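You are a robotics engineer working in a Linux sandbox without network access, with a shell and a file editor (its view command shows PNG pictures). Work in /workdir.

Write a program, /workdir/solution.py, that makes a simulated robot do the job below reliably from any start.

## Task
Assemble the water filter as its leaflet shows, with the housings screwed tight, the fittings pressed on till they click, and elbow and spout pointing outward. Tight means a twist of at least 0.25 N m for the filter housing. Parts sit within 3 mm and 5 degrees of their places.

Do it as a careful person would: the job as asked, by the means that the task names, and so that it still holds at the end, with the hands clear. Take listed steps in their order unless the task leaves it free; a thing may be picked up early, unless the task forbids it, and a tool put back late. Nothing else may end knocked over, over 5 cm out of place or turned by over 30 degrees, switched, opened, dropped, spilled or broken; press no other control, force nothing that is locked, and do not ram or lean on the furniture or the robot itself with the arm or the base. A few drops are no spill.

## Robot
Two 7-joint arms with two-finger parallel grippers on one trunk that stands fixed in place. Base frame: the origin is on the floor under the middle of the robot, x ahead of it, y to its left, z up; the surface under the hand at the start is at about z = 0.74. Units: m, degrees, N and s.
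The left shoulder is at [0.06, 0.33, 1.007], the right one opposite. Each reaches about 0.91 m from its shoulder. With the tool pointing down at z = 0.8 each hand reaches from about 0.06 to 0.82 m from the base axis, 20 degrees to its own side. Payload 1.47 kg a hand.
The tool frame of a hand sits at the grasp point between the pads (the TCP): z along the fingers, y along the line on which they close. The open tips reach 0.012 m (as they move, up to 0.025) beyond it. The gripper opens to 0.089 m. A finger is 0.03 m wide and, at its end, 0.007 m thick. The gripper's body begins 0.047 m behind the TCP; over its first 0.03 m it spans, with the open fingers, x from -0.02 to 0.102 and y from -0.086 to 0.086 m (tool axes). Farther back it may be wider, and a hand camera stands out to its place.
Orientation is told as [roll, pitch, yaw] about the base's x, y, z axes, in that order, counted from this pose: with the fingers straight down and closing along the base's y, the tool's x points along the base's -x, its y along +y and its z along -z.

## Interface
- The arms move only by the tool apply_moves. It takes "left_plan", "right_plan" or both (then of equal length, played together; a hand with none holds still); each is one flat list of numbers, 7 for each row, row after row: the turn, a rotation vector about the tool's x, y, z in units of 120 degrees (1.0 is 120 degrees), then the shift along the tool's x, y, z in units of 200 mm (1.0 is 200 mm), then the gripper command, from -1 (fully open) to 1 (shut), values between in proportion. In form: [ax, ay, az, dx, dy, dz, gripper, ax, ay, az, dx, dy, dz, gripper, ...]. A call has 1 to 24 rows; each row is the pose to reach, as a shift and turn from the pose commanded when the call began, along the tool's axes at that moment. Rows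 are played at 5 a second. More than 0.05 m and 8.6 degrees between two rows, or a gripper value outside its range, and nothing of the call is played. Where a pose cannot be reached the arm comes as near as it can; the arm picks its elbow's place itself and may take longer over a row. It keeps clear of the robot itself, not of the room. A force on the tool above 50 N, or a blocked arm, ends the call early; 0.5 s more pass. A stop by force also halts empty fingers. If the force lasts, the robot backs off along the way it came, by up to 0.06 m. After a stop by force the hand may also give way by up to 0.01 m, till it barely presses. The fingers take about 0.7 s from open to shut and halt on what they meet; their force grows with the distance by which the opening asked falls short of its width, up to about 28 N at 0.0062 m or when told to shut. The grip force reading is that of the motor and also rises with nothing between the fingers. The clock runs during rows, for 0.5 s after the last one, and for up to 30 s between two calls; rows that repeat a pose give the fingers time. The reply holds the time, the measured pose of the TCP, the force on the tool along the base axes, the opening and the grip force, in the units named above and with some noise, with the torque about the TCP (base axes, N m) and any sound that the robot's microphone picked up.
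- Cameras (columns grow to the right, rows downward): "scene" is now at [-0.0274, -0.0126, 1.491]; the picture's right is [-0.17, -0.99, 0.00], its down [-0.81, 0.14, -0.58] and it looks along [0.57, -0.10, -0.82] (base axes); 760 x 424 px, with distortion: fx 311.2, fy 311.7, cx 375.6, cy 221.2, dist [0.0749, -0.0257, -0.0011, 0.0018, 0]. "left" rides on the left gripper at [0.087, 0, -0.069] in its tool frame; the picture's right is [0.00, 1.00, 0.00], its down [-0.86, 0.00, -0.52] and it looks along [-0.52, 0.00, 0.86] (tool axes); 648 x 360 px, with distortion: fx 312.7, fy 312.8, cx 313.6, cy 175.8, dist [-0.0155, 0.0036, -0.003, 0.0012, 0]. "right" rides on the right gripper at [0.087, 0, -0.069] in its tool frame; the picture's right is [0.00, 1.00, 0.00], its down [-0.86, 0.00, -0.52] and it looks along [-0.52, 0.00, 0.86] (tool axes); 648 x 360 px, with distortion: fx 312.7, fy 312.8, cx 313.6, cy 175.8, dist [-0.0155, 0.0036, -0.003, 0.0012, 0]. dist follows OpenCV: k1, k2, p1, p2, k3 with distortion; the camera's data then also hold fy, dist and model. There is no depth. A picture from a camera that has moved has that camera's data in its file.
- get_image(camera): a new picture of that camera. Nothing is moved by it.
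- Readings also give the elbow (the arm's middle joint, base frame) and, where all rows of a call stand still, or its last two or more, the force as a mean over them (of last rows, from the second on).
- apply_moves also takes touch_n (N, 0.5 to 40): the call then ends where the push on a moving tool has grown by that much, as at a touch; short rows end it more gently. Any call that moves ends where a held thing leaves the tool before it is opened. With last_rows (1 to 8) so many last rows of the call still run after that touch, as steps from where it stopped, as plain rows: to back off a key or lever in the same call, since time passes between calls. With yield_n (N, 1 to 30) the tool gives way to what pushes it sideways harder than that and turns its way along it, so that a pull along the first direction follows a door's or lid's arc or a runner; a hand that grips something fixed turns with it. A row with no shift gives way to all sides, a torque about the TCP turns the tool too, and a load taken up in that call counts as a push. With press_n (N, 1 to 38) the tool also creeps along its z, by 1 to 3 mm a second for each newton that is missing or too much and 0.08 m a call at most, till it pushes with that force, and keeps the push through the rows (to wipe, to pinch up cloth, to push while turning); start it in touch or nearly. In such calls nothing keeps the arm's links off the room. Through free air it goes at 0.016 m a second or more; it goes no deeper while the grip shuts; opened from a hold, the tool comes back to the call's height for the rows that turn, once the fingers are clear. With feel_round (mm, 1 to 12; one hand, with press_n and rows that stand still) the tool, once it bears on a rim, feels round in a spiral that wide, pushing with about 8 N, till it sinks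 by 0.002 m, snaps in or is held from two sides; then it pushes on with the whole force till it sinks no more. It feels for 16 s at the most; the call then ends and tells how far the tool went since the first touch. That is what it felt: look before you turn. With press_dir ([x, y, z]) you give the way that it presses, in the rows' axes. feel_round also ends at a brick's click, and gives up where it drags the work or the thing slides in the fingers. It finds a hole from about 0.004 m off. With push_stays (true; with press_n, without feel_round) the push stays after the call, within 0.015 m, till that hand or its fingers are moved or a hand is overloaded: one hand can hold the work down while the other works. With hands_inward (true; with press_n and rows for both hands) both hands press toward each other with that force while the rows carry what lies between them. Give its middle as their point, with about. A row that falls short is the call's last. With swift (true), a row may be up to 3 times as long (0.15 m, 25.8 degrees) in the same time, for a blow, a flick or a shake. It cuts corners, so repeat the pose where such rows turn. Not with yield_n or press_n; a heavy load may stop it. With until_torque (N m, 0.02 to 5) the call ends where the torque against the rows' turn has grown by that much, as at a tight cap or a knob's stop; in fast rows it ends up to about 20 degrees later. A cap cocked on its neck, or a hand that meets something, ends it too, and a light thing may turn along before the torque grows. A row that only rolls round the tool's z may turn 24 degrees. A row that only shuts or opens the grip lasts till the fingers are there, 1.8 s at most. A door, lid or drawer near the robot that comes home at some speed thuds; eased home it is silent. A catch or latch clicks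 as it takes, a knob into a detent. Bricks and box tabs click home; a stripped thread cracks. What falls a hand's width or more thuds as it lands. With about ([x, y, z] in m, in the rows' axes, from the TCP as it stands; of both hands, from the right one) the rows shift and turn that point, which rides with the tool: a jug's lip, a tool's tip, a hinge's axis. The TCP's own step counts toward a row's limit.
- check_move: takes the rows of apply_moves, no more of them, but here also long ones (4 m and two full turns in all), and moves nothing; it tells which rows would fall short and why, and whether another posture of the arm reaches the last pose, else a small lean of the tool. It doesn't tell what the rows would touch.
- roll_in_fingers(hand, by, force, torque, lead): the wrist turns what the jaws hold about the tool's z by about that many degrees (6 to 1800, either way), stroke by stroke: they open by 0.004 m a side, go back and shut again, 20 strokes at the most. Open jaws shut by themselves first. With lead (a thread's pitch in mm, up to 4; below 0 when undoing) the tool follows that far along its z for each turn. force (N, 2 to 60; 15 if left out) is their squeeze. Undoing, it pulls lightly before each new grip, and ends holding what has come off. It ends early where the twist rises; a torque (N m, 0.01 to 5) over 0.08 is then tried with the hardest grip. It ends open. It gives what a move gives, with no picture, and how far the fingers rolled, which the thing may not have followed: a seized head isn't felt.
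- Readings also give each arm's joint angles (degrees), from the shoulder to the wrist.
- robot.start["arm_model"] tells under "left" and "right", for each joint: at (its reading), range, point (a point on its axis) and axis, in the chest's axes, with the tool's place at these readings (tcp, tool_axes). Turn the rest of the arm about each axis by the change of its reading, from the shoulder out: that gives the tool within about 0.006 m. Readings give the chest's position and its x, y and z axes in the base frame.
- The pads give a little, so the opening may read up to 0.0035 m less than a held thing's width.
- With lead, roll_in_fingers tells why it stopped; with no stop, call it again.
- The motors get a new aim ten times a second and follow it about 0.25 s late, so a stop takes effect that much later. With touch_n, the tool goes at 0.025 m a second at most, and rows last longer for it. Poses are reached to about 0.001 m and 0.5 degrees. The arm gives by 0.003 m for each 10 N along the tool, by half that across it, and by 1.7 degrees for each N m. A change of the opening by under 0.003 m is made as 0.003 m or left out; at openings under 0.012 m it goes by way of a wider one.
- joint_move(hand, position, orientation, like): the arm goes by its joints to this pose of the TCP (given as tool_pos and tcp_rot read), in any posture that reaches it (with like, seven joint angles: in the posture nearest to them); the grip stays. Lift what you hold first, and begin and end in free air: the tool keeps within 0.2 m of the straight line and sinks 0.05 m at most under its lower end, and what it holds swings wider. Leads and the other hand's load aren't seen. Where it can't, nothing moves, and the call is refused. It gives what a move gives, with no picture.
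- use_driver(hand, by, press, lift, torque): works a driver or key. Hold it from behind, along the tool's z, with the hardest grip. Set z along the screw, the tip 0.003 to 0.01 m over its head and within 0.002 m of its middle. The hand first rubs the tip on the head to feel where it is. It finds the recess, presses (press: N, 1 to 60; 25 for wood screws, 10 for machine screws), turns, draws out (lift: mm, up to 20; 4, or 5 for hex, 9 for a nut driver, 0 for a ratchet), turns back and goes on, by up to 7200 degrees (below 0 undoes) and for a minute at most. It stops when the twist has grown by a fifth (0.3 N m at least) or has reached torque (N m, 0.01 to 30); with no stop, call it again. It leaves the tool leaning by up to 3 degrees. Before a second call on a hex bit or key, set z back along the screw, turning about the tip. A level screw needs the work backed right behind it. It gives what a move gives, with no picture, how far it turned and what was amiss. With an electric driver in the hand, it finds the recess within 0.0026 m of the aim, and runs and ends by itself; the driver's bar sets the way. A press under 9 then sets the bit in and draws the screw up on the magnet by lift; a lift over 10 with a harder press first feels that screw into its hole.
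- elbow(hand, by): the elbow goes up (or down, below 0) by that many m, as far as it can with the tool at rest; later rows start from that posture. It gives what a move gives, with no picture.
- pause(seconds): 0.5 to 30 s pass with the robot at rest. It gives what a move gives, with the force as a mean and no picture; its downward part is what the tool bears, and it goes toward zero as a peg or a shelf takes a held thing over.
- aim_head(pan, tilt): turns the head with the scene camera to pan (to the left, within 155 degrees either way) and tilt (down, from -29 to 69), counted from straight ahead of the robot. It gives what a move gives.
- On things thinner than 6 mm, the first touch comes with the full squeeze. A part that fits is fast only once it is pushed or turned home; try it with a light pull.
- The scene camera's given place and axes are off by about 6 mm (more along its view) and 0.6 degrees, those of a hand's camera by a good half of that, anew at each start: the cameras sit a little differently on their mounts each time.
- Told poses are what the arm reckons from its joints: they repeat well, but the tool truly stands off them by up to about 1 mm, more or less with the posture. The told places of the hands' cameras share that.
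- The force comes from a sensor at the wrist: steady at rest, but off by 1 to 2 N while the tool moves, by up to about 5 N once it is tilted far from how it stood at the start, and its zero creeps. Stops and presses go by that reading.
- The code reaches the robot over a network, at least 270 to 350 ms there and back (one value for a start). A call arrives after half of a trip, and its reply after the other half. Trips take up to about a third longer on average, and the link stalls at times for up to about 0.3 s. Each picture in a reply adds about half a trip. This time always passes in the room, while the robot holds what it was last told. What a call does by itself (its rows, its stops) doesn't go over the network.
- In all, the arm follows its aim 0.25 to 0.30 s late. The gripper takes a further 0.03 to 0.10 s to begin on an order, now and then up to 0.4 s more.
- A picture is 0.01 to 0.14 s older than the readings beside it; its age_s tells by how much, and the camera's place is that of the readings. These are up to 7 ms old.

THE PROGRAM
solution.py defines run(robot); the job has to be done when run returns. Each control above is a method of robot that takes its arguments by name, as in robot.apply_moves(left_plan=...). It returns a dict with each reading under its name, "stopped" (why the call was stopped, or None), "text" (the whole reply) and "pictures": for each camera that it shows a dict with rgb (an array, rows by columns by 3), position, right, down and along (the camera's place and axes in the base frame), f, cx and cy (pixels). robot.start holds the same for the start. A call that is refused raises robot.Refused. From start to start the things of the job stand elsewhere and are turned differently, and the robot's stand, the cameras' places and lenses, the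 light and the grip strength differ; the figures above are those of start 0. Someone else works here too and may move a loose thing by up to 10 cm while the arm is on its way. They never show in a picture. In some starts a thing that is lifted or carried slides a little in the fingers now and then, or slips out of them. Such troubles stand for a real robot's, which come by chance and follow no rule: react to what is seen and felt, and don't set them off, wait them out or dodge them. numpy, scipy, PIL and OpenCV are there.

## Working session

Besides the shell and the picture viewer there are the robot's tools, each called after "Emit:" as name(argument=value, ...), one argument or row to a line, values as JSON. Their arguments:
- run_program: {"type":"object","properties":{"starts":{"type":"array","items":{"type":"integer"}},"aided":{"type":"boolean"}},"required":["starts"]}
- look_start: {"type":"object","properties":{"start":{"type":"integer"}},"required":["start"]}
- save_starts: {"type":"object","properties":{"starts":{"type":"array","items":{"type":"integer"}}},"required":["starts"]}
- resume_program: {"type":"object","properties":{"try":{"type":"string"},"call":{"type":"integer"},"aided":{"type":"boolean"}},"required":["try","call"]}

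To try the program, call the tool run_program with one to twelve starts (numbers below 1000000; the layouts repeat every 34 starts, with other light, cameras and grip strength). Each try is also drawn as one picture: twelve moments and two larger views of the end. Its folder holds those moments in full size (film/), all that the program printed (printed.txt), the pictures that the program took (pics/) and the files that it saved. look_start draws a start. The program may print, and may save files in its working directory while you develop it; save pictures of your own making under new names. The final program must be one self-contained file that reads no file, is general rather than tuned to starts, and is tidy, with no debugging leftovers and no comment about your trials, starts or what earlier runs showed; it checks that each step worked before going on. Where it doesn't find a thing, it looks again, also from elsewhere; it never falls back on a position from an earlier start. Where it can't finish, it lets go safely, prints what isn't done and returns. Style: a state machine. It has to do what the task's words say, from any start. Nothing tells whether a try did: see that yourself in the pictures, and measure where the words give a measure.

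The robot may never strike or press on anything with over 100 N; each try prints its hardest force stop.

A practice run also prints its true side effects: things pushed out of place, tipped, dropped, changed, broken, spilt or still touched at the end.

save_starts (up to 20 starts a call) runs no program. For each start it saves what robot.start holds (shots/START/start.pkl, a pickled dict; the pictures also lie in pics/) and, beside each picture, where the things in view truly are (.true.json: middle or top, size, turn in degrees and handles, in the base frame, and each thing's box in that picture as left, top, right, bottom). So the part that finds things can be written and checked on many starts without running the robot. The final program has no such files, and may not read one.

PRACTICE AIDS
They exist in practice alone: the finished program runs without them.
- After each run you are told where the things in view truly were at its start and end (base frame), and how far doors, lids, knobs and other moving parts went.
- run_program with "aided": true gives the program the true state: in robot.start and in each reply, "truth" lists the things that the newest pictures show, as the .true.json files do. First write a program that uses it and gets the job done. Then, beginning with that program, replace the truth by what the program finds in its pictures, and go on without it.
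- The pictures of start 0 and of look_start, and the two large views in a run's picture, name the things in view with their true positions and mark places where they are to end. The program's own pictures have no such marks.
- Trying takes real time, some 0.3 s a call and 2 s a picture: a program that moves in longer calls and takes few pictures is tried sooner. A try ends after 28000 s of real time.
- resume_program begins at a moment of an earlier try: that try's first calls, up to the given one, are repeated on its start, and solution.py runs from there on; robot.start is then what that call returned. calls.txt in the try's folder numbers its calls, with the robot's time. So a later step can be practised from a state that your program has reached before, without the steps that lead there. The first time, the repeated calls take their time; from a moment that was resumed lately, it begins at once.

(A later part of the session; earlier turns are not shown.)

```bash
cd /workdir && cat src/30_kinematics* src/40_camera*
```

```text
# --------------------------------------------------------------------------------------------
# The robot's own shape and joints
# --------------------------------------------------------------------------------------------

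FULL_OPENING = 89.0
TOOL_DOWN = frame(np.diag([-1.0, 1.0, -1.0]))
CAMERA_IN_TOOL = shift(87, 0, -69) @ turn(Y, -31.13) @ turn(Z, 90)


def tip_depth(opening):
    """How far the finger tips stand beyond the TCP: the fingers swing on links."""
    return np.sqrt(55 ** 2 - (opening / 2 - 9) ** 2) - 29.2


def balls(points, radius):
    points = np.atleast_2d(np.asarray(points, float))
    return np.c_[points, np.full(len(points), float(radius))]


def finger_balls(opening):
    """The pads of both fingers as rows of (x, y, z, radius) in the tool frame."""
    inner, tip = opening / 2, tip_depth(opening)
    across = np.linspace(-14, 14, 5)
    finger = np.vstack([balls(grid(across, [inner + 1, inner + 6], tip - np.array([1, 8, 15])), 1),
                        balls(grid(across[::2] * 0.75, [inner + 5], tip - np.array([23, 31, 39])), 5)])
    return np.vstack([finger, finger * (1, -1, 1, 1)])


def palm_balls(opening):
    """The rest of the hand, with a margin: finger links, body, camera and wrist."""
    inner, tip = opening / 2, tip_depth(opening)
    links = np.vstack([balls(grid([-6, 6], [inner + 9], [tip - 48]), 9),
                       balls([(0, inner + 16, tip - 58), (0, inner + 25, tip - 68),
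                              (0, inner + 32, tip - 80), (0, inner / 2 + 38, -88)], 10)])
    return np.vstack([links, links * (1, -1, 1, 1),
                      balls(grid([-12, 0, 12], np.linspace(-42, 42, 7), [-57]), 10),
                      balls(grid([0], [-27, 0, 27], [-80]), 25),
                      balls(grid([0], [-18, 18], [-108]), 32),
                      balls(grid([0], [-8, 8], [-140]), 38),
                      balls(grid([0], [0], [-170, -200, -230]), 40),
                      balls(grid([-46], [-8, 8], [-94, -108]), 14),
                      balls(grid([93], [-10, 10], [-82]), 20),
                      balls([(70, 0, -100), (48, 0, -114)], 16)]) + (0, 0, 0, 3)


@functools.cache
def hand_balls(opening):
    return np.vstack([finger_balls(opening), palm_balls(opening)])


def finger_body(tool, opening):
    """The fingers as they stand in their own camera's way, drawn a little too large."""
    tip = tip_depth(opening)
    return Body("fingers", tool, [slab(33, thick, tip - back, tip - front, "black", shift(y=side * (opening + thick) / 2))
                                  for thick, back, front in ((9, 17, -1.5), (12, 38, 15), (21, 75, 37)) for side in (-1, 1)])


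def placed_balls(poses, local):
    """Balls given in a frame, for each of a stack of poses of that frame."""
    centres = moved(poses, local[..., :3])
    return np.concatenate([centres, np.broadcast_to(local[..., 3:], centres.shape[:-1] + (1,))], -1)


class Chain:
    """Forward and inverse kinematics of one arm, with the elbow kept over the shoulder."""

    SOLVED = [0, 1, 3, 4, 5, 6]

    def __init__(self, start, side):
        model = start["arm_model"][side]
        chest = frame(np.transpose(start["chest axes"]), 1000 * np.array(start["chest position"]))
        self.zero = np.array(model["at"], float)
        self.limits = np.array(model["range"], float)
        self.points = moved(chest, 1000 * np.array(model["point"]))
        self.axes = unit(np.array(model["axis"]) @ chest[:3, :3].T)
        self.tool = chest @ frame(Rotation.from_matrix(np.transpose(model["tool_axes"])).as_matrix(),
                                  1000 * np.array(model["tcp"]))
        self.shoulder = self.points[0]

    def forward(self, joints):
        """Tool poses, joint points and joint axes for a stack of joint angles."""
        change = np.radians(np.atleast_2d(joints) - self.zero)
        rotation, origin = np.tile(np.eye(3), (len(change), 1, 1)), np.zeros((len(change), 3))
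        points, axes = [], []
        for point, axis, angle in zip(self.points, self.axes, change.T[:, :, None, None]):
            cross = np.cross(np.eye(3), axis)
            points.append(rotation @ point + origin)
            axes.append(rotation @ axis)
            rotation = rotation @ (np.eye(3) + np.sin(angle) * cross + (1 - np.cos(angle)) * (cross @ cross))
            origin = points[-1] - rotation @ point
        return frame(rotation, origin) @ self.tool, np.stack(points, 1), np.stack(axes, 1)

    def descend(self, goals, joints, rounds=14):
        """Damped least squares from the given joint angles; also returns the miss in mm."""
        joints = np.array(np.broadcast_to(joints, (len(goals), 7)), float)
        for _ in range(rounds + 1):
            tools, points, axes = self.forward(joints)
            miss = np.c_[goals[:, :3, 3] - tools[:, :3, 3],
                         200 * np.radians(rotation_vector(goals @ inverse(tools)))]
            slope = np.concatenate([np.cross(axes, tools[:, None, :3, 3] - points), 200 * axes], 2)
            slope = slope[:, self.SOLVED]
            step = np.linalg.solve(slope @ slope.swapaxes(1, 2) + 60 * np.eye(6), slope @ miss[..., None])[..., 0]
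            step[:, :5] *= np.minimum(1, 0.5 / np.abs(step[:, :5]).max(1, initial=1e-9))[:, None]
            joints[:, self.SOLVED] += np.degrees(step)
            joints[:, 3] = np.clip(joints[:, 3], 28, 180)
        return joints, norm(miss)

    def strain(self, joints, miss=0.0):
        """How awkward a posture is; infinite where it should not be used."""
        bend, roll, wrist, twist = joints[..., 3], *np.abs(np.moveaxis(joints[..., 4:], -1, 0))
        excess = [(62 - bend) / 10, (bend - 150) / 10, (roll - 90) / 20, (35 - wrist) / 10,
                  (twist - 145) / 12, (joints[..., 5] - 125) / 15]
        usable = ((joints > self.limits[:, 0] + 6) & (joints < self.limits[:, 1] - 6)).all(-1)
        usable &= (miss < 1) & (bend > 40) & (wrist > 12) & (roll < 140) & (np.abs(joints[..., 0]) < 110)
        return np.where(usable, np.sum(np.maximum(excess, 0) ** 2, 0), np.inf)

    def solve(self, goals):
        """The easiest posture for each of a stack of tool poses, and its strain."""
        best, strain = np.zeros((len(goals), 7)), np.full(len(goals), np.inf)
        wrist = goals[:, :3, 3] - 247 * goals[:, :3, 2] - self.shoulder
        for bend in (70, -40):
            todo = np.flatnonzero((strain > 1) & (norm(wrist) < 730) & ((bend > 0) | (goals[:, 2, 2] > -0.93)))
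            if len(todo) == 0:
                continue
            seed = np.tile([0.0, 10, 0, 110, 0, bend, 0], (len(todo), 1))
            seed[:, 0] = np.degrees(np.arctan2(wrist[todo, 1], wrist[todo, 0])) * np.sign(self.axes[0, 2])
            tools, _, axes = self.forward(seed)
            seed[:, 6] = heading(inverse(tools) @ goals[todo]) * np.sum(axes[:, 6] * tools[:, :3, 2], 1)
            joints, miss = self.descend(goals[todo], seed)
            joints = wrapped(joints)
            found = self.strain(joints, miss)
            better = found < strain[todo]
            best[todo[better]], strain[todo[better]] = joints[better], found[better]
        return best, strain

    def link_balls(self, joints):
        """Upper arm, forearm and wrist as balls in the base frame, for a stack of postures."""
        tools, points, axes = self.forward(joints)
        shoulder, elbow, wrist = points[:, 0], points[:, 3], points[:, 5]
        bend = wrist + axes[:, 4] * np.sum((elbow - wrist) * axes[:, 4], 1)[:, None] * 0.7
        runs = [(shoulder, elbow, 4, 68), (elbow, bend, 3, 62), (bend, wrist, 5, 50),
                (wrist, point_of(tools, (0, 0, -247)), 2, 52)]
        return np.stack([np.c_[a + (b - a) * share, np.full(len(a), radius)]
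                         for a, b, count, radius in runs for share in np.linspace(0, 1, count + 1)[1:]], 1)


def looking_at(target, distance, azimuth, lean):
    """The tool pose whose camera looks at a point, leaning from the vertical toward an azimuth."""
    tool = turn(Z, azimuth) @ turn(Y, 31.13 - np.asarray(lean)) @ TOOL_DOWN
    camera = tool @ CAMERA_IN_TOOL
    return frame(origin=np.asarray(target) - point_of(camera, (0, 0, distance))) @ tool


# --------------------------------------------------------------------------------------------
# Pictures
# --------------------------------------------------------------------------------------------

# Each colour as log(R/G), log(B/G) and log(G), counted from the table's wood: mean, then spread.
COLOURS = {
    "wood": ((0.0, 0.0, -0.03), (0.04, 0.05, 0.2)),
    "teal": ((-0.395, 0.49, -0.42), (0.035, 0.04, 0.26)),
    "white": ((-0.275, 0.44, 0.33), (0.03, 0.045, 0.24)),
    "black": ((-0.21, 0.47, -1.36), (0.07, 0.08, 0.27)),
    "grey": ((-0.255, 0.44, -0.14), (0.05, 0.06, 0.27)),
    "orange": ((0.29, -0.52, -0.43), (0.09, 0.12, 0.32)),
    "red": ((0.79, 0.36, -1.0), (0.16, 0.08, 0.3)),
    "green": ((-1.02, -0.32, -0.08), (0.15, 0.11, 0.24)),
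    "blue": ((-0.59, 0.95, -0.45), (0.17, 0.13, 0.34)),
    "glass on teal": ((-0.47, 0.65, -0.36), (0.06, 0.06, 0.22)),
    "glass on wood": ((-0.33, 0.49, -0.23), (0.09, 0.11, 0.17)),
}


def mount_from(errors):
    """The correction of a camera's told pose, from six errors counted in their usual sizes."""
    return frame(origin=3 * errors[..., :3]) @ spin(0.35 * errors[..., 3:])


class Camera:
    """A hand camera, with the errors of its mount and the colour in which it sees the table."""

    def __init__(self, picture):
        self.matrix = np.array([[picture["f"], 0, picture["cx"]],
                                [0, picture.get("fy", picture["f"]), picture["cy"]], [0, 0, 1]])
        self.height, self.width = picture["rgb"].shape[:2]
        self.maps = cv2.initUndistortRectifyMap(self.matrix, np.array(picture.get("dist", np.zeros(5)), float),
                                                None, self.matrix, (self.width, self.height), cv2.CV_32FC1)
        self.errors = np.zeros(6)
        self.wood = None

    @property
    def errors(self):
        return self._errors

    @errors.setter
    def errors(self, errors):
        self._errors, self.mount = errors, mount_from(errors)


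class View:
    """One picture, free of distortion, with the place from which it was taken."""

    def __init__(self, camera, picture, opening):
        self.camera, self.opening = camera, opening
        self.rgb = cv2.remap(picture["rgb"], *camera.maps, cv2.INTER_CUBIC, borderMode=cv2.BORDER_REPLICATE)
        axes = np.transpose([picture["right"], picture["down"], picture["along"]])
        self.told = frame(Rotation.from_matrix(axes).as_matrix(), 1000 * np.array(picture["position"]))
        self.tool = self.told @ inverse(CAMERA_IN_TOOL)
        self.fingers = finger_body(self.tool, opening)
        self.smooth = cv2.GaussianBlur(np.sqrt(self.rgb.astype(np.float32) + 8), (0, 0), 0.6)
        self.likeness, self.likeliest = {}, None

    def tints(self):
        red, green, blue = np.moveaxis(2 * np.log(self.smooth), -1, 0)
        return np.dstack([red - green, blue - green, green])

    def weigh_colours(self):
        """Works out the log-likelihood of each colour at each pixel.  The exposure differs from
        picture to picture, so it is taken from the wood or the boards in view."""
        tints, gains = self.tints() - self.camera.wood, []
        for name in ("wood", "teal"):
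            offsets = tints[::3, ::3].reshape(-1, 3) - COLOURS[name][0]
            gains.append(offsets[(norm(offsets[:, :2]) < 0.08) & (np.abs(offsets[:, 2]) < 0.6)])
        gains = np.vstack([gains[0], gains[1][::4], np.zeros((100, 3))])
        tints -= np.median(gains, 0).astype(np.float32)
        for name, (mean, spread) in COLOURS.items():
            distance = np.sum(((tints - np.float32(mean)) / np.float32(spread)) ** 2, -1)
            self.likeness[name] = (-5.5 * np.log1p(distance / 8) - np.sum(np.log(spread))).astype(np.float16)
        self.likeliest = np.max([np.float32(likeness) for likeness in self.likeness.values()], 0)

    @property
    def pose(self):
        return self.told @ self.camera.mount

    @property
    def eye(self):
        return self.pose[:3, 3]

    def project(self, points):
        pose = self.pose
        seen = (points - pose[:3, 3]) @ (pose[:3, :3] @ self.camera.matrix.T)
        return np.where(seen[..., 2:] > 10, seen[..., :2] / np.maximum(seen[..., 2:], 10), -1e4)

    def shows(self, pixels, border=2):
        return ((pixels > border) & (pixels < np.array([self.camera.width, self.camera.height]) - 1 - border)).all(-1)

    def look_up(self, picture, pixels):
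        """A map's values at the nearest pixels; those outside the picture get its border's."""
        column = np.clip(pixels[..., 0] + 0.5, 0, self.camera.width - 1).astype(int)
        return picture[np.clip(pixels[..., 1] + 0.5, 0, self.camera.height - 1).astype(int), column]

    def paint(self, picture, points, value, grow=0):
        """Fills the convex outline of some points."""
        depth = (points - self.eye) @ self.pose[:3, 2]
        if (depth > 20).sum() > 2:
            hull = cv2.convexHull(np.clip(self.project(points[depth > 20]), -9000, 9000).astype(np.float32))
            cv2.fillConvexPoly(picture, np.int32(hull * 16), value, shift=4)
            if grow:
                cv2.polylines(picture, [np.int32(hull * 16)], True, value, 2 * grow, shift=4)

    def bearings(self, pixels):
        return np.c_[pixels, np.ones(len(pixels))] @ inverse(self.camera.matrix).T

    def rays(self, pixels):
        return self.bearings(pixels) @ self.pose[:3, :3].T


def crossing(eye_a, ray_a, eye_b, ray_b):
    """Where pairs of rays meet, and the angle in radians by which they miss each other."""
    ray_a, ray_b, between = unit(ray_a), unit(ray_b), eye_b - eye_a
    normal = np.cross(ray_a, ray_b)
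    size = norm(normal) + 1e-9
    far_a, far_b = (np.sum(np.cross(between, ray) * normal, -1) / size ** 2 for ray in (ray_b, ray_a))
    points = (eye_a + ray_a * far_a[:, None] + eye_b + ray_b * far_b[:, None]) / 2
    return points, np.sum(between * normal, -1) / size / np.hypot(far_a, far_b)


def feature_pairs(views):
    """Features found in two views: the views' numbers and the two bearings."""
    sift, matcher, features, pairs = cv2.SIFT_create(1500, contrastThreshold=0.015), cv2.BFMatcher(), [], []
    for view in views:
        spots, looks = sift.detectAndCompute(cv2.cvtColor(view.rgb, cv2.COLOR_RGB2GRAY), None)
        features.append((view.bearings(np.reshape([spot.pt for spot in spots], (-1, 2)) - 0.25), looks))
    for (i, (ways_a, looks_a)), (j, (ways_b, looks_b)) in itertools.combinations(enumerate(features), 2):
        if min(len(ways_a), len(ways_b)) > 2 and norm(views[i].eye - views[j].eye) > 40:
            pairs += [(i, j, *ways_a[best.queryIdx], *ways_b[best.trainIdx])
                      for best, second in matcher.knnMatch(looks_a, looks_b, 2) if best.distance < 0.75 * second.distance]
    return np.reshape(pairs, (-1, 8))


def calibrate(cameras, views):
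    """Finds how the cameras really sit on the hands: rays to one feature must meet, and the
    features of the table top must lie at its height."""
    told = np.array([view.told for view in views])
    owner = np.array([cameras.index(view.camera) for view in views])

    def meet(errors, pairs):
        poses = told @ mount_from(errors.reshape(-1, 6))[owner]
        a, b = poses[pairs[:, 0].astype(int)], poses[pairs[:, 1].astype(int)]
        points, miss = crossing(a[:, :3, 3], np.einsum("nij,nj->ni", a[:, :3, :3], pairs[:, 2:5]),
                                b[:, :3, 3], np.einsum("nij,nj->ni", b[:, :3, :3], pairs[:, 5:8]))
        return points[:, 2] - TABLE, miss * cameras[0].matrix[0, 0]

    def misfit(errors):
        height, miss = meet(errors, pairs)
        return np.r_[miss, 0.15 * height[on_table]]

    errors, pairs = np.zeros(6 * len(cameras)), feature_pairs(views)
    height, miss = meet(errors, pairs)
    pairs = pairs[(np.abs(miss) < 10) & (height > -25) & (height < 300)]
    on_table = np.zeros(len(pairs), bool)
    for scale in (2.0, 0.5, 0.4, 0.3):
        errors = least_misfit(misfit, errors, scale, 0.4)
        height, miss = meet(errors, pairs)
        heights = np.arange(-7, 7, 0.25)
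        level = heights[np.argmax(np.exp(-(height[np.abs(miss) < 0.6, None] - heights) ** 2 / 4).sum(0))]
        on_table = (np.abs(miss) < 0.6) & (np.abs(height - level) < 2.5) & (scale < 1)
    for camera, own in zip(cameras, errors.reshape(-1, 6)):
        camera.errors = own


def find_wood(camera, views):
    """Takes the warmest large patch of colour under the camera for the table's wood."""
    floor = grid(np.arange(420, 800, 6), np.arange(-500, 500, 6), [TABLE])
    tints = np.vstack([view.look_up(view.tints(), view.project(floor))[view.shows(view.project(floor))]
                       for view in views if view.camera is camera])
    warmth = tints[:, 0] - tints[:, 1]
    camera.wood = np.median(tints[np.abs(warmth - np.percentile(warmth, 85)) < 0.15], 0)


def least_misfit(misfit, values, scale, noise, rounds=5):
    """Robust Gauss-Newton.  The values are counted in spreads about their expected zero."""
    for _ in range(rounds):
        residual = misfit(values)
        weight = 1 / np.sqrt(1 + (residual / scale) ** 2) / noise
        slope = np.stack([misfit(values + step) - residual for step in 1e-4 * np.eye(len(values))], 1) * 1e4
        slope *= weight[:, None]
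        values = values - np.linalg.solve(slope.T @ slope + np.eye(len(values)), slope.T @ (residual * weight) + values)
    return values
```

```bash
cd /workdir && cat src/50_sight* src/55_scene*
```

```text
# --------------------------------------------------------------------------------------------
# Finding things: a search over coloured regions, then a fit to the edges
# --------------------------------------------------------------------------------------------

PAINTS = ["elsewhere", "wood", "teal", "paper", "chrome", "glass", "white", "black", "grey", "orange", "red", "green", "blue"]
REST_TILTS = {"ring": (0,), "plug": (0, 42, 126, 180), "gauge": (0, 66, 90, 180), "knob": (0, 90, 180)}
SIDED = ("elbow", "spout", *FURNISHINGS)
FACING = ("leaflet", "ring board", "spout board")
TWO_ENDED = ("ring", "sediment", "carbon", "resin")
TWO_FACED = {"base": 2, "knob": 0, "plug": 0, "housing": 0}  # easily mistaken for themselves, turned about this axis


def nudged(poses, steps, pivots):
    """Poses shifted and turned about pivots by steps of (x, y, z, rotation vector)."""
    return frame(origin=pivots + steps[..., :3]) @ spin(steps[..., 3:]) @ frame(origin=-pivots) @ poses


def find_table(views):
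    """The near right and far left corners of the wooden top."""
    xs, ys = np.arange(100, 1400, 5), np.arange(-1100, 1000, 5)
    floor, votes = grid(xs, ys, [TABLE]), 0
    for view in views:
        pixels = view.project(floor)
        wood = view.likeness["wood"] > np.maximum(view.likeliest - 0.1, 1)
        seen = view.shows(pixels) & ~view.fingers.hides(view.eye, floor) & (norm(floor - view.eye) < 1000)
        votes = votes + seen * np.where(view.look_up(wood, pixels), 1, -0.7)
    wood = ndimage.binary_opening(votes.reshape(len(xs), len(ys)) > 0.9, iterations=2)
    patches, _ = ndimage.label(ndimage.binary_dilation(wood, iterations=2))
    wood &= patches == np.argmax(np.bincount(patches[wood]))
    rows, columns = np.flatnonzero(wood.sum(1) > 12), np.flatnonzero(wood.sum(0) > 12)
    return np.array([[xs[rows[0]], ys[columns[0]]], [xs[rows[-1]], ys[columns[-1]]]], float)


def drawing(view, body, grow=0):
    """A body as the view would show it, in numbers of PAINTS."""
    def layer(solid):
        return max(solid.half) < 100, -norm(point_of(body.pose, solid.pose[:3, 3]) - view.eye)

    drawn = np.zeros(view.rgb.shape[:2], np.uint8)
    for solid in sorted(body.solids, key=layer):
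        view.paint(drawn, moved(body.pose, hull(solid)), PAINTS.index(solid.colour), grow * (solid.colour != "teal"))
        if body.kind == "ring":
            view.paint(drawn, moved(body.pose @ solid.pose, circle(24) * (solid.bore - 1.5 * grow)), 0)
    return drawn


class Evidence:
    """How strongly the pixels of a view speak for each colour, beyond what known things explain."""

    def __init__(self, view, table, bodies):
        self.view, self.maps = view, {}
        self.expected = np.zeros(view.rgb.shape[:2], np.uint8)
        view.paint(self.expected, grid(np.linspace(*table[:, 0], 30), np.linspace(*table[:, 1], 30), [TABLE]), 1)
        for body in sorted(bodies, key=lambda body: (body.kind not in FURNISHINGS, -norm(body.centre - view.eye))):
            drawn = drawing(view, body, 2)
            np.copyto(self.expected, drawn, where=drawn > 0)
        self.cover = self.expected > PAINTS.index("teal")
        self.blind = drawing(view, view.fingers, 3) > 0

    def likeness(self, colour):
        known = self.view.likeness
        if colour == "glass":
            return np.max([known["glass on teal"], known["glass on wood"], known["blue"]], 0).astype(np.float32)
        return known["white" if colour == "paper" else colour].astype(np.float32)

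    def background(self):
        """The log-likelihood of each pixel if it shows what is expected there."""
        if "background" not in self.maps:
            anything = self.view.likeliest
            loose = {"elsewhere": 0.3, "paper": 1.5, "chrome": 0, "glass": 0}
            layers = [anything - loose[name] if name in loose else self.likeness(name) for name in PAINTS]
            for name in ("paper", "white"):
                layers[PAINTS.index(name)] = np.maximum(self.likeness("white"), anything - 1.5)
            self.maps["background"] = np.take_along_axis(np.array(layers), self.expected[None], 0)[0]
        return self.maps["background"]

    def of(self, colour):
        """A map from -1 (this colour is not here) to 1 (it is here, and nothing known explains it)."""
        if colour not in self.maps:
            if colour == "chrome":
                odds = np.where((self.expected == 0) | self.cover, 0, np.clip(3 - self.background(), -0.4, 2))
            else:
                odds = self.likeness(colour) - np.maximum(self.background(), self.view.likeliest - 2.5)
            odds = np.clip(odds / 2.5, np.where(self.cover, -0.2, -0.5 if colour == "paper" else -1), 1)
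            odds = cv2.GaussianBlur(np.where(self.blind, 0, odds).astype(np.float32), (0, 0), 0.8)
            odds[[0, -1]], odds[:, [0, -1]] = 0, 0
            self.maps[colour] = odds
        return self.maps[colour]


def probes(body, count):
    """Points spread over the outside of a body, by colour."""
    spread = {}
    for solid in (solid for solid in body.solids if solid.half[0] * max(solid.half) > 25):
        points = skin(solid, body.reach / 14)
        spread.setdefault(solid.colour, []).append(points[body.gap(moved(body.pose, points)) > -0.05])
    spread = {colour: np.vstack(points) for colour, points in spread.items()}
    total = sum(np.sqrt(len(points)) for points in spread.values())
    return {colour: points[np.random.default_rng(0).permutation(len(points))[:int(count * np.sqrt(len(points)) / total)]]
            for colour, points in spread.items()}


def region_score(points, poses, evidence):
    """For each pose, the mean evidence under the probe points, summed over the views."""
    score = np.zeros(len(poses))
    for colour, local in points.items():
        placed = moved(poses, local).astype(np.float32)
        for item in evidence:
            score += item.view.look_up(item.of(colour), item.view.project(placed)).sum(1)
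    return score / sum(map(len, points.values()))


def coloured_places(body, evidence, table, count):
    """Clouds of points in space at which the views agree on a body's main colour, best first."""
    step, colour = 5.0, body.solids[0].colour
    corner = np.r_[table[0] - 30, TABLE + 3]
    size = np.int32(np.r_[np.minimum(table[1], (1050, 800)) + 30 - corner[:2], 165] / step)
    votes, seen = np.zeros((2, *size[::-1]), np.float32)
    for item in evidence:
        lens = item.view.camera.matrix @ inverse(item.view.pose)[:3]
        layers = np.dstack([item.of(colour), np.float32(~item.blind)])
        for level in range(size[2]):
            plane = lens @ np.transpose([(step, 0, 0, 0), (0, step, 0, 0), (*(corner + level * step * Z), 1)])
            warped = cv2.warpPerspective(layers, plane, size[:2], flags=cv2.INTER_LINEAR | cv2.WARP_INVERSE_MAP)
            warped[np.add.outer(plane[2, 1] * np.arange(size[1]), plane[2, 0] * np.arange(size[0])) + plane[2, 2] < 30] = 0
            votes[level] += warped[..., 0]
            seen[level] += warped[..., 1]
    agreement = (votes / (seen + 1.5)).T * (seen.T > 1.5)
    blur = np.sort(body.solids[0].half)[1] / 2.5 / step
    density, places = ndimage.gaussian_filter(np.maximum(agreement, 0) ** 2, blur, mode="constant"), []
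    cells = np.argwhere(agreement > 0.1)
    while len(places) < count and len(cells):
        distance = norm(cells - cells[np.argmax(density[tuple(cells.T)])]) * step
        cloud = cells[distance < 0.8 * body.reach]
        cloud = cloud[agreement[tuple(cloud.T)] > 0.6 * agreement[tuple(cloud.T)].max()]
        places.append(corner + step * cloud)
        cells = cells[distance > max(body.reach * 0.9, 30)]
    return places


def guesses(body, spots, rng, count):
    """Random poses of a body that put its first solid on one of the spots."""
    rotation = turn(Z, rng.uniform(-1, 1, count) * (35 if body.kind in FACING else 180))
    if body.kind in FURNISHINGS:
        return frame(rotation[:, :3, :3], rng.choice(spots, count))
    resting = rng.choice(REST_TILTS.get(body.kind, (0, 90, 90)), count)
    lean = np.where(rng.random(count) < 0.7, resting, np.degrees(np.arccos(rng.uniform(-1, 1, count))))
    roll = np.where(rng.random(count) < 0.6, rng.choice((-90, 90), count), rng.uniform(0, 360, count))
    rotation = (rotation @ turn(Y, lean) @ turn(Z, roll))[:, :3, :3]
    anchors = rng.choice(skin(body.solids[0], body.reach / 10), count)
    return frame(rotation, rng.choice(spots, count) - np.einsum("nij,nj->ni", rotation, anchors))


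def distinct(body, poses, scores, count, apart):
    """The best of some poses that differ from each other in place or bearing."""
    marks = moved(poses, body.middle + body.reach * np.array([Z, -Z, X if body.kind in SIDED else 0 * X]))
    chosen, left = [], np.argsort(-scores)
    while len(left) and len(chosen) < count:
        chosen.append(left[0])
        left = left[norm(marks[left] - marks[left[0]]).max(1) > apart]
    return poses[chosen], scores[chosen]


def climb(body, poses, evidence, rng, points=90, start=0.25, end=0.012, tries=24):
    """Lets each pose wander toward better agreement with the coloured regions."""
    points = probes(body, points)
    scale = (FLAT if body.kind in FURNISHINGS else FREE) * np.repeat([body.reach, 57], 3)
    for size in np.geomspace(start, end, 14):
        steps = rng.normal(size=(len(poses), tries, 6)) * scale * size * (rng.random((len(poses), tries, 6)) < 0.6)
        steps[:, 0] = 0
        trials = nudged(poses[:, None], steps, point_of(poses, body.middle)[:, None])
        lowest = moved(trials, np.vstack(list(points.values())))[..., 2].min(-1) - TABLE
        scores = region_score(points, trials.reshape(-1, 4, 4), evidence).reshape(lowest.shape)
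        scores -= 0.1 * np.maximum(-1 - lowest, 0) + 0.005 * np.maximum(lowest - 16, 0)
        if body.kind in FACING:
            scores -= np.abs(heading(trials)) > 35
        poses, scores = trials[np.arange(len(poses)), scores.argmax(1)], scores.max(1)
    return poses, scores


def edge_profiles(body, view, others, span):
    """The visible outline points of a body, their normals in the picture, and the strength of
    the edges found along these normals, in steps of half a pixel."""
    eye = point_of(inverse(body.pose), view.eye)
    pieces = [outline(solid, eye, 4 * norm(body.centre - view.eye) / view.camera.matrix[0, 0]) for solid in body.solids]
    local, ways = (np.vstack(part) for part in zip(*pieces))
    points = moved(body.pose, local)
    pixels = view.project(points)
    along = view.project(moved(body.pose, local + ways)) - pixels
    keep = view.shows(pixels, 4) & (norm(along) > 0.1) & (points[:, 2] > TABLE - 1)
    sight = unit(body.centre - view.eye)
    nearby = [other for other in others if norm(np.cross(sight, other.centre - view.eye)) < other.reach + 1.3 * body.reach]
    for other in (body, view.fingers, *nearby):
        keep[keep] = ~other.hides(view.eye, points[keep])
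    if not keep.any():
        return None
    along, pixels = unit(along[keep]), pixels[keep]
    normals = along[:, ::-1] * (1, -1)
    line = pixels[:, None] + normals[:, None] * np.arange(-span - 1, span + 1.1, 0.5)[:, None]
    tones = sum(cv2.remap(view.smooth, (line + aside * along[:, None]).astype(np.float32), None, cv2.INTER_LINEAR,
                          borderMode=cv2.BORDER_REPLICATE) for aside in (-1.2, 0, 1.2)) / 3
    return local[keep], pixels, normals, norm(tones[:, 3:-1] - tones[:, 1:-3])


def nearest_edges(strength, expected):
    """The offset of the edge next to the expected one in each profile, and the trust it deserves."""
    rows, offsets = np.arange(len(strength)), (np.arange(strength.shape[1]) - strength.shape[1] // 2) / 2
    peaks = (strength[:, 1:-1] >= strength[:, :-2]) & (strength[:, 1:-1] > strength[:, 2:])
    column = np.argmax(peaks * strength[:, 1:-1] * np.exp(-((offsets[1:-1] - expected[:, None]) / 1.6) ** 2), 1) + 1
    before, top, after = (strength[rows, column + i] for i in (-1, 0, 1))
    between = np.clip(0.25 * (after - before) / np.maximum(2 * top - before - after, 1e-6), -0.5, 0.5)
    return offsets[column] + between, peaks[rows, column - 1] * top ** 2 / (top ** 2 + 0.35 ** 2)


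def step_to_edges(slope, target, weight, values):
    """The robust least-squares step of some values, which are counted in spreads about zero."""
    step = np.zeros(len(values))
    for scale in (2.0, 1.0, 0.6, 0.6):
        robust = weight / (1 + ((slope @ step - target) / scale) ** 2)
        step = np.linalg.solve(slope.T @ (slope * robust[:, None]) + np.eye(len(values)), slope.T @ (robust * target) - values)
    return step


def fit_edges(body, views, others, spread, axes=np.eye(3), spans=(5, 3, 2)):
    """Moves a body, by about `spread` along and about `axes`, until its outline lies on the edges
    in the views.  Returns the share of the outline that found an edge."""
    start, pivot, rng = body.pose, body.centre, np.random.default_rng(0)
    values, support = np.zeros(6), 0.0

    def pose_at(values):
        return nudged(start, ((values * spread).reshape(values.shape[:-1] + (2, 3)) @ axes.T).reshape(values.shape), pivot)

    for span in spans:
        strengths, slopes = [], []
        for view in views:
            found = edge_profiles(body, view, others, span)
            if found:
                local, pixels, normals, strength = found
                shifted = view.project(moved(pose_at(values + 0.01 * np.eye(6)), local))
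                slopes.append(np.sum((shifted - pixels) * normals, -1).T / 0.01)
                strengths.append(strength)
        if sum(map(len, strengths)) < 12:
            return 0.0
        strength, slope, step = np.vstack(strengths), np.vstack(slopes), np.zeros(6)
        if span > 3:
            some = rng.permutation(len(slope))[:700]
            merit = np.pad(strength / (strength + 0.5), ((0, 0), (1, 1)), constant_values=0.2)
            for size in np.geomspace(1, 0.04, 10):
                trials = step + size * rng.normal(size=(300, 6)) * (np.arange(300) > 0)[:, None]
                columns = np.clip(np.rint(2 * (trials @ slope[some].T + span)) + 1, 0, merit.shape[1] - 1).astype(int)
                step = trials[np.argmax(merit[some, columns].mean(1) - 0.002 * np.sum((values + trials) ** 2, 1))]
        target, trust = nearest_edges(strength, slope @ step)
        step += step_to_edges(slope, target - slope @ step, trust * min(1, 150 / len(slope)), values + step)
        values = values + step
        body.pose, support = pose_at(values), np.mean(trust * (np.abs(slope @ step - target) < 0.9))
    return support


def refine_mounts(cameras, views, bodies):
    """Corrects the cameras' mounts and the bodies' poses together, so that all outlines fit."""
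    blocks, nudges = len(cameras) + len(bodies), 0.01 * np.eye(6)
    spreads = [body.freedom * (3, 3, 3, 3, 3, 3) for body in bodies]
    for span in (3, 3, 2):
        slopes, targets, weights = [], [], []
        for (number, body), view in itertools.product(enumerate(bodies), views):
            found = edge_profiles(body, view, [other for other in bodies if other is not body], span)
            if found:
                local, pixels, normals, strength = found
                by_body = nudged(body.pose, nudges * spreads[number], body.centre)
                by_mount = view.pose @ inverse(view.told @ mount_from(view.camera.errors + nudges)) @ body.pose
                slope = np.zeros((len(local), blocks, 6))
                for block, poses in ((number, by_body), (len(bodies) + cameras.index(view.camera), by_mount)):
                    slope[:, block] = np.sum((view.project(moved(poses, local)) - pixels) * normals, -1).T / 0.01
                target, trust = nearest_edges(strength, np.zeros(len(local)))
                slopes.append(slope.reshape(len(local), -1))
                targets.append(target)
                weights.append(trust * min(1, 60 / len(local)))
        values = np.r_[np.zeros(6 * len(bodies)), *(camera.errors for camera in cameras)]
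        steps = step_to_edges(np.vstack(slopes), np.concatenate(targets), np.concatenate(weights), values).reshape(-1, 6)
        for body, step, spread in zip(bodies, steps, spreads):
            body.pose = nudged(body.pose, step * spread, body.centre)
        for camera, step in zip(cameras, steps[len(bodies):]):
            camera.errors = camera.errors + step


def colour_match(body, evidence):
    """How well the colours inside a body's outline suit it: the mean evidence, and its sum over
    the views with the area counted in squares of the body's reach."""
    total, area = 0.0, 1e-3
    for item in evidence:
        drawn = drawing(item.view, body)
        scale = (item.view.camera.matrix[0, 0] * body.reach / norm(body.centre - item.view.eye)) ** 2
        for colour in {solid.colour for solid in body.solids}:
            total += item.of(colour)[drawn == PAINTS.index(colour)].sum() / scale
        area += np.count_nonzero(drawn[~item.blind]) / scale
    return total / area, total


def ground_under(points, bodies):
    """The height of the table, the boards or the base under each point."""
    sky = points.mean(0) + 1e6 * Z
    tops = [sky[2] - ray_entry(solid, body.pose, sky, unit(points - sky))
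            for body in bodies if body.kind in FURNISHINGS[1:] for solid in body.solids]
    return np.max([np.full(len(points), TABLE), *tops], 0)


def stood_up(body, end, others):
    """The body exactly on end, with its axis up or down, or None if nothing is there to carry it."""
    pose = turned_about(body.pose, swing(body.pose[:3, 2], end * Z), point_of(body.pose, body.solids[0].pose[:3, 3]))
    points = moved(pose, body.skin)
    rises = np.round(ground_under(points, others) - points[:, 2], 1)
    rises, votes = np.unique(rises[(np.abs(rises) < 8) & body.faces(-end)], return_counts=True)
    return Body(body.kind, raised(pose, rises[np.argmax(votes)]), freedom=FLAT) if len(rises) else None


Sighting = namedtuple("Sighting", "merit match support body")


def sighting(body, evidence, others, spans=(5, 3, 2)):
    """Fits a body to the edges and tells how well it then agrees with the views."""
    spread = (6, 6, 6, 2, 2, 2) if body.kind in FURNISHINGS else np.repeat([3, np.clip(200 / body.reach, 4, 10)], 3)
    support = fit_edges(body, [item.view for item in evidence], others, body.freedom * spread, spans=spans)
    match, total = colour_match(body, evidence)
    sunk = max(0, TABLE - 1.5 - body.bottom) if body.kind not in FURNISHINGS else 0
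    merit = (total / len(evidence) + 0.3) * support ** 1.5 * (1 if body.freedom[2] else 1.15) / (1 + 0.15 * sunk)
    return Sighting(merit, match, support, body)


def best_sighting(kind, poses, evidence, others):
    """The best fit that starts from one of these poses, from the same turned over, or on end."""
    def best(bodies, count=1, spans=(5, 3, 2)):
        return sorted((sighting(body, evidence, others, spans) for body in bodies if body), key=lambda one: -one.merit)[:count]

    found = best([Body(kind, pose) for pose in poses], 3, (10, 5, 3) if kind in FURNISHINGS else (5, 3))
    first = found[0].body
    again = [one.body for one in found]
    if kind in TWO_FACED:
        again.append(Body(kind, turned_about(first.pose, turn(first.pose[:3, TWO_FACED[kind]], 180), first.centre)))
    if kind not in FURNISHINGS:
        again += [stood_up(first, end, others) for end in (1, -1) if end > 0 or kind not in TWO_ENDED]
    return best(again)[0]


def clearness(view, body, others):
    """How well a view shows the place of a body: 1 for a free view from 400 mm."""
    marks = body.centre + 0.5 * body.reach * np.array([X, -X, Y, -Y, Z])
    framed = view.shows(view.project(marks)) & ~view.fingers.hides(view.eye, marks)
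    hidden = np.any([other.hides(view.eye, marks) for other in others] or [False], 0)
    return np.mean(framed * np.where(hidden, 0.3, 1)) * (400 / max(norm(body.centre - view.eye), 330)) ** 2


def coverage(body, views, others):
    return sum(clearness(view, body, others) for view in views)


def best_views(evidence, body, others, count=5):
    worth = np.array([clearness(item.view, body, others) for item in evidence])
    return [evidence[number] for number in np.argsort(-worth)[:count] if worth[number] > 0.1]


def search_furnishing(kind, evidence, table, known):
    """The likeliest sighting of one of the large things."""
    rng, body = np.random.default_rng(0), Body(kind, np.eye(4))
    poses = guesses(body, grid(np.arange(table[0, 0], 1050, 10), np.arange(*table[:, 1], 10), [TABLE]), rng, 5000)
    poses, _ = distinct(body, poses, region_score(probes(body, 40), poses, evidence), 40, 0.5 * body.reach)
    poses, _ = distinct(body, *climb(body, poses, evidence, rng), 6, 0.5 * body.reach)
    return best_sighting(kind, climb(body, poses, evidence, rng, 900, 0.08, 0.005, 12)[0], evidence, known)


def search_place(kind, spots, evidence, known):
    """The likeliest sighting of a part at a cloud of points that have its colour."""
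    rng, body = np.random.default_rng(0), Body(kind, np.eye(4))
    body.pose = frame(origin=spots.mean(0) - body.middle)
    evidence = best_views(evidence, body, known)
    if not evidence:
        return Sighting(0, 0, 0, body)
    poses = guesses(body, spots, rng, 2500)
    poses, _ = distinct(body, poses, region_score(probes(body, 40), poses, evidence), 40, 0.4 * body.reach)
    poses, _ = distinct(body, *climb(body, poses, evidence, rng), 10, 0.3 * body.reach)
    return best_sighting(kind, poses, evidence, known)


def search_holder(board, evidence, known):
    """The likeliest sighting of the spout standing in its holder."""
    body = Body("spout", board.pose @ SPOUT_HOLDER)
    evidence = best_views(evidence, body, [], 6)
    poses = body.pose @ turn(Z, np.arange(0, 360, 3))
    poses, _ = distinct(body, poses, region_score(probes(body, 300), poses, evidence), 5, 15)
    return max((sighting(Body("spout", pose, freedom=np.array([0.5, 0.5, 0.05, 0.3, 0.3, 1])), evidence, known)
                for pose in poses), key=lambda one: one.merit)


# --------------------------------------------------------------------------------------------
# The model of the table
# --------------------------------------------------------------------------------------------

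# What there is, in the order in which it is best looked for, and the edge support that proves it.
STOCK = {"base": (1, 0.37), "leaflet": (1, 0.33), "spout board": (1, 0.33), "ring board": (1, 0.33),
         "ring": (3, 0.6), "plug": (3, 0.56), "resin": (1, 0.6), "sediment": (1, 0.62), "carbon": (1, 0.58),
         "spout": (1, 0.3), "housing": (3, 0.34), "knob": (1, 0.64), "gauge": (1, 0.66), "elbow": (1, 0.6)}


def convincing(found):
    return found.support > STOCK[found.body.kind][1] and found.match > 0.2


class Scene:
    """Where everything is.  `mounted` holds the parts on the base, with their poses on it."""

    def __init__(self, table):
        self.table, self.bodies, self.mounted, self.hints = table, [], {}, {}

    def all_of(self, kind):
        return [body for body in self.bodies if body.kind == kind]

    def loose(self, kind):
        return [body for body in self.all_of(kind) if body not in self.mounted]

    def without(self, *bodies):
        return [body for body in self.bodies if body not in bodies]

    def missing(self):
        return [kind for kind, (count, _) in STOCK.items() if len(self.all_of(kind)) < count]

    @property
    def base(self):
        return self.all_of("base")[0]

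    def follow_base(self):
        for body, pose in self.mounted.items():
            body.pose = self.base.pose @ pose

    def forget(self, body):
        self.bodies.remove(body)
        self.mounted.pop(body, None)

    def evidence(self, views, *unknown):
        return [Evidence(view, self.table, self.without(*unknown)) for view in views]

    def has_room(self, body):
        points = moved(body.pose, body.skin)
        return all(np.mean(other.gap(points) < -4) < 0.15 for other in self.bodies if other.kind != "leaflet")

    def sightings(self, kind, views):
        """Sightings of a thing of this kind that is not in the model yet, likeliest first."""
        evidence = self.evidence(views)
        if kind in FURNISHINGS:
            yield search_furnishing("spout board" if "board" in kind else kind, evidence, self.table, self.bodies)
            return
        if kind == "spout" and self.all_of("spout board"):
            yield search_holder(self.all_of("spout board")[0], evidence, self.bodies)
        for spots in coloured_places(Body(kind, np.eye(4)), evidence, self.table, 3):
            yield search_place(kind, spots, evidence, self.bodies)

    def find(self, kind, views):
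        """Adds one more thing of a kind, if the views show it.  Otherwise notes the best hint."""
        doubtful = []
        for found in self.sightings(kind, views):
            if convincing(found) and self.has_room(found.body) and (kind in FURNISHINGS or coverage(found.body, views, self.bodies) > 1.5):
                if "board" in kind and found.body.centre[1] > np.mean(self.table[:, 1]):
                    found = found._replace(body=Body("ring board", found.body.pose))
                self.bodies.append(found.body)
                self.hints.pop(kind, None)
                return True
            doubtful.append((found.match * found.support, found.body.centre))
        self.hints[kind] = [centre for worth, centre in sorted(doubtful, key=lambda one: -one[0]) if worth > 0.08]
        return False

    def take_stock(self, views, kinds=STOCK):
        """Looks for what is missing; each find explains some pixels and so helps the next."""
        tried = {}
        while todo := [kind for kind in self.missing() if kind in kinds and tried.get(kind) != len(self.bodies)]:
            kind = min(todo, key=lambda kind: kind in tried and kind not in FURNISHINGS or tried.get(kind, 0) / 100)
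            if not self.find(kind, views):
                tried[kind] = len(self.bodies)
```

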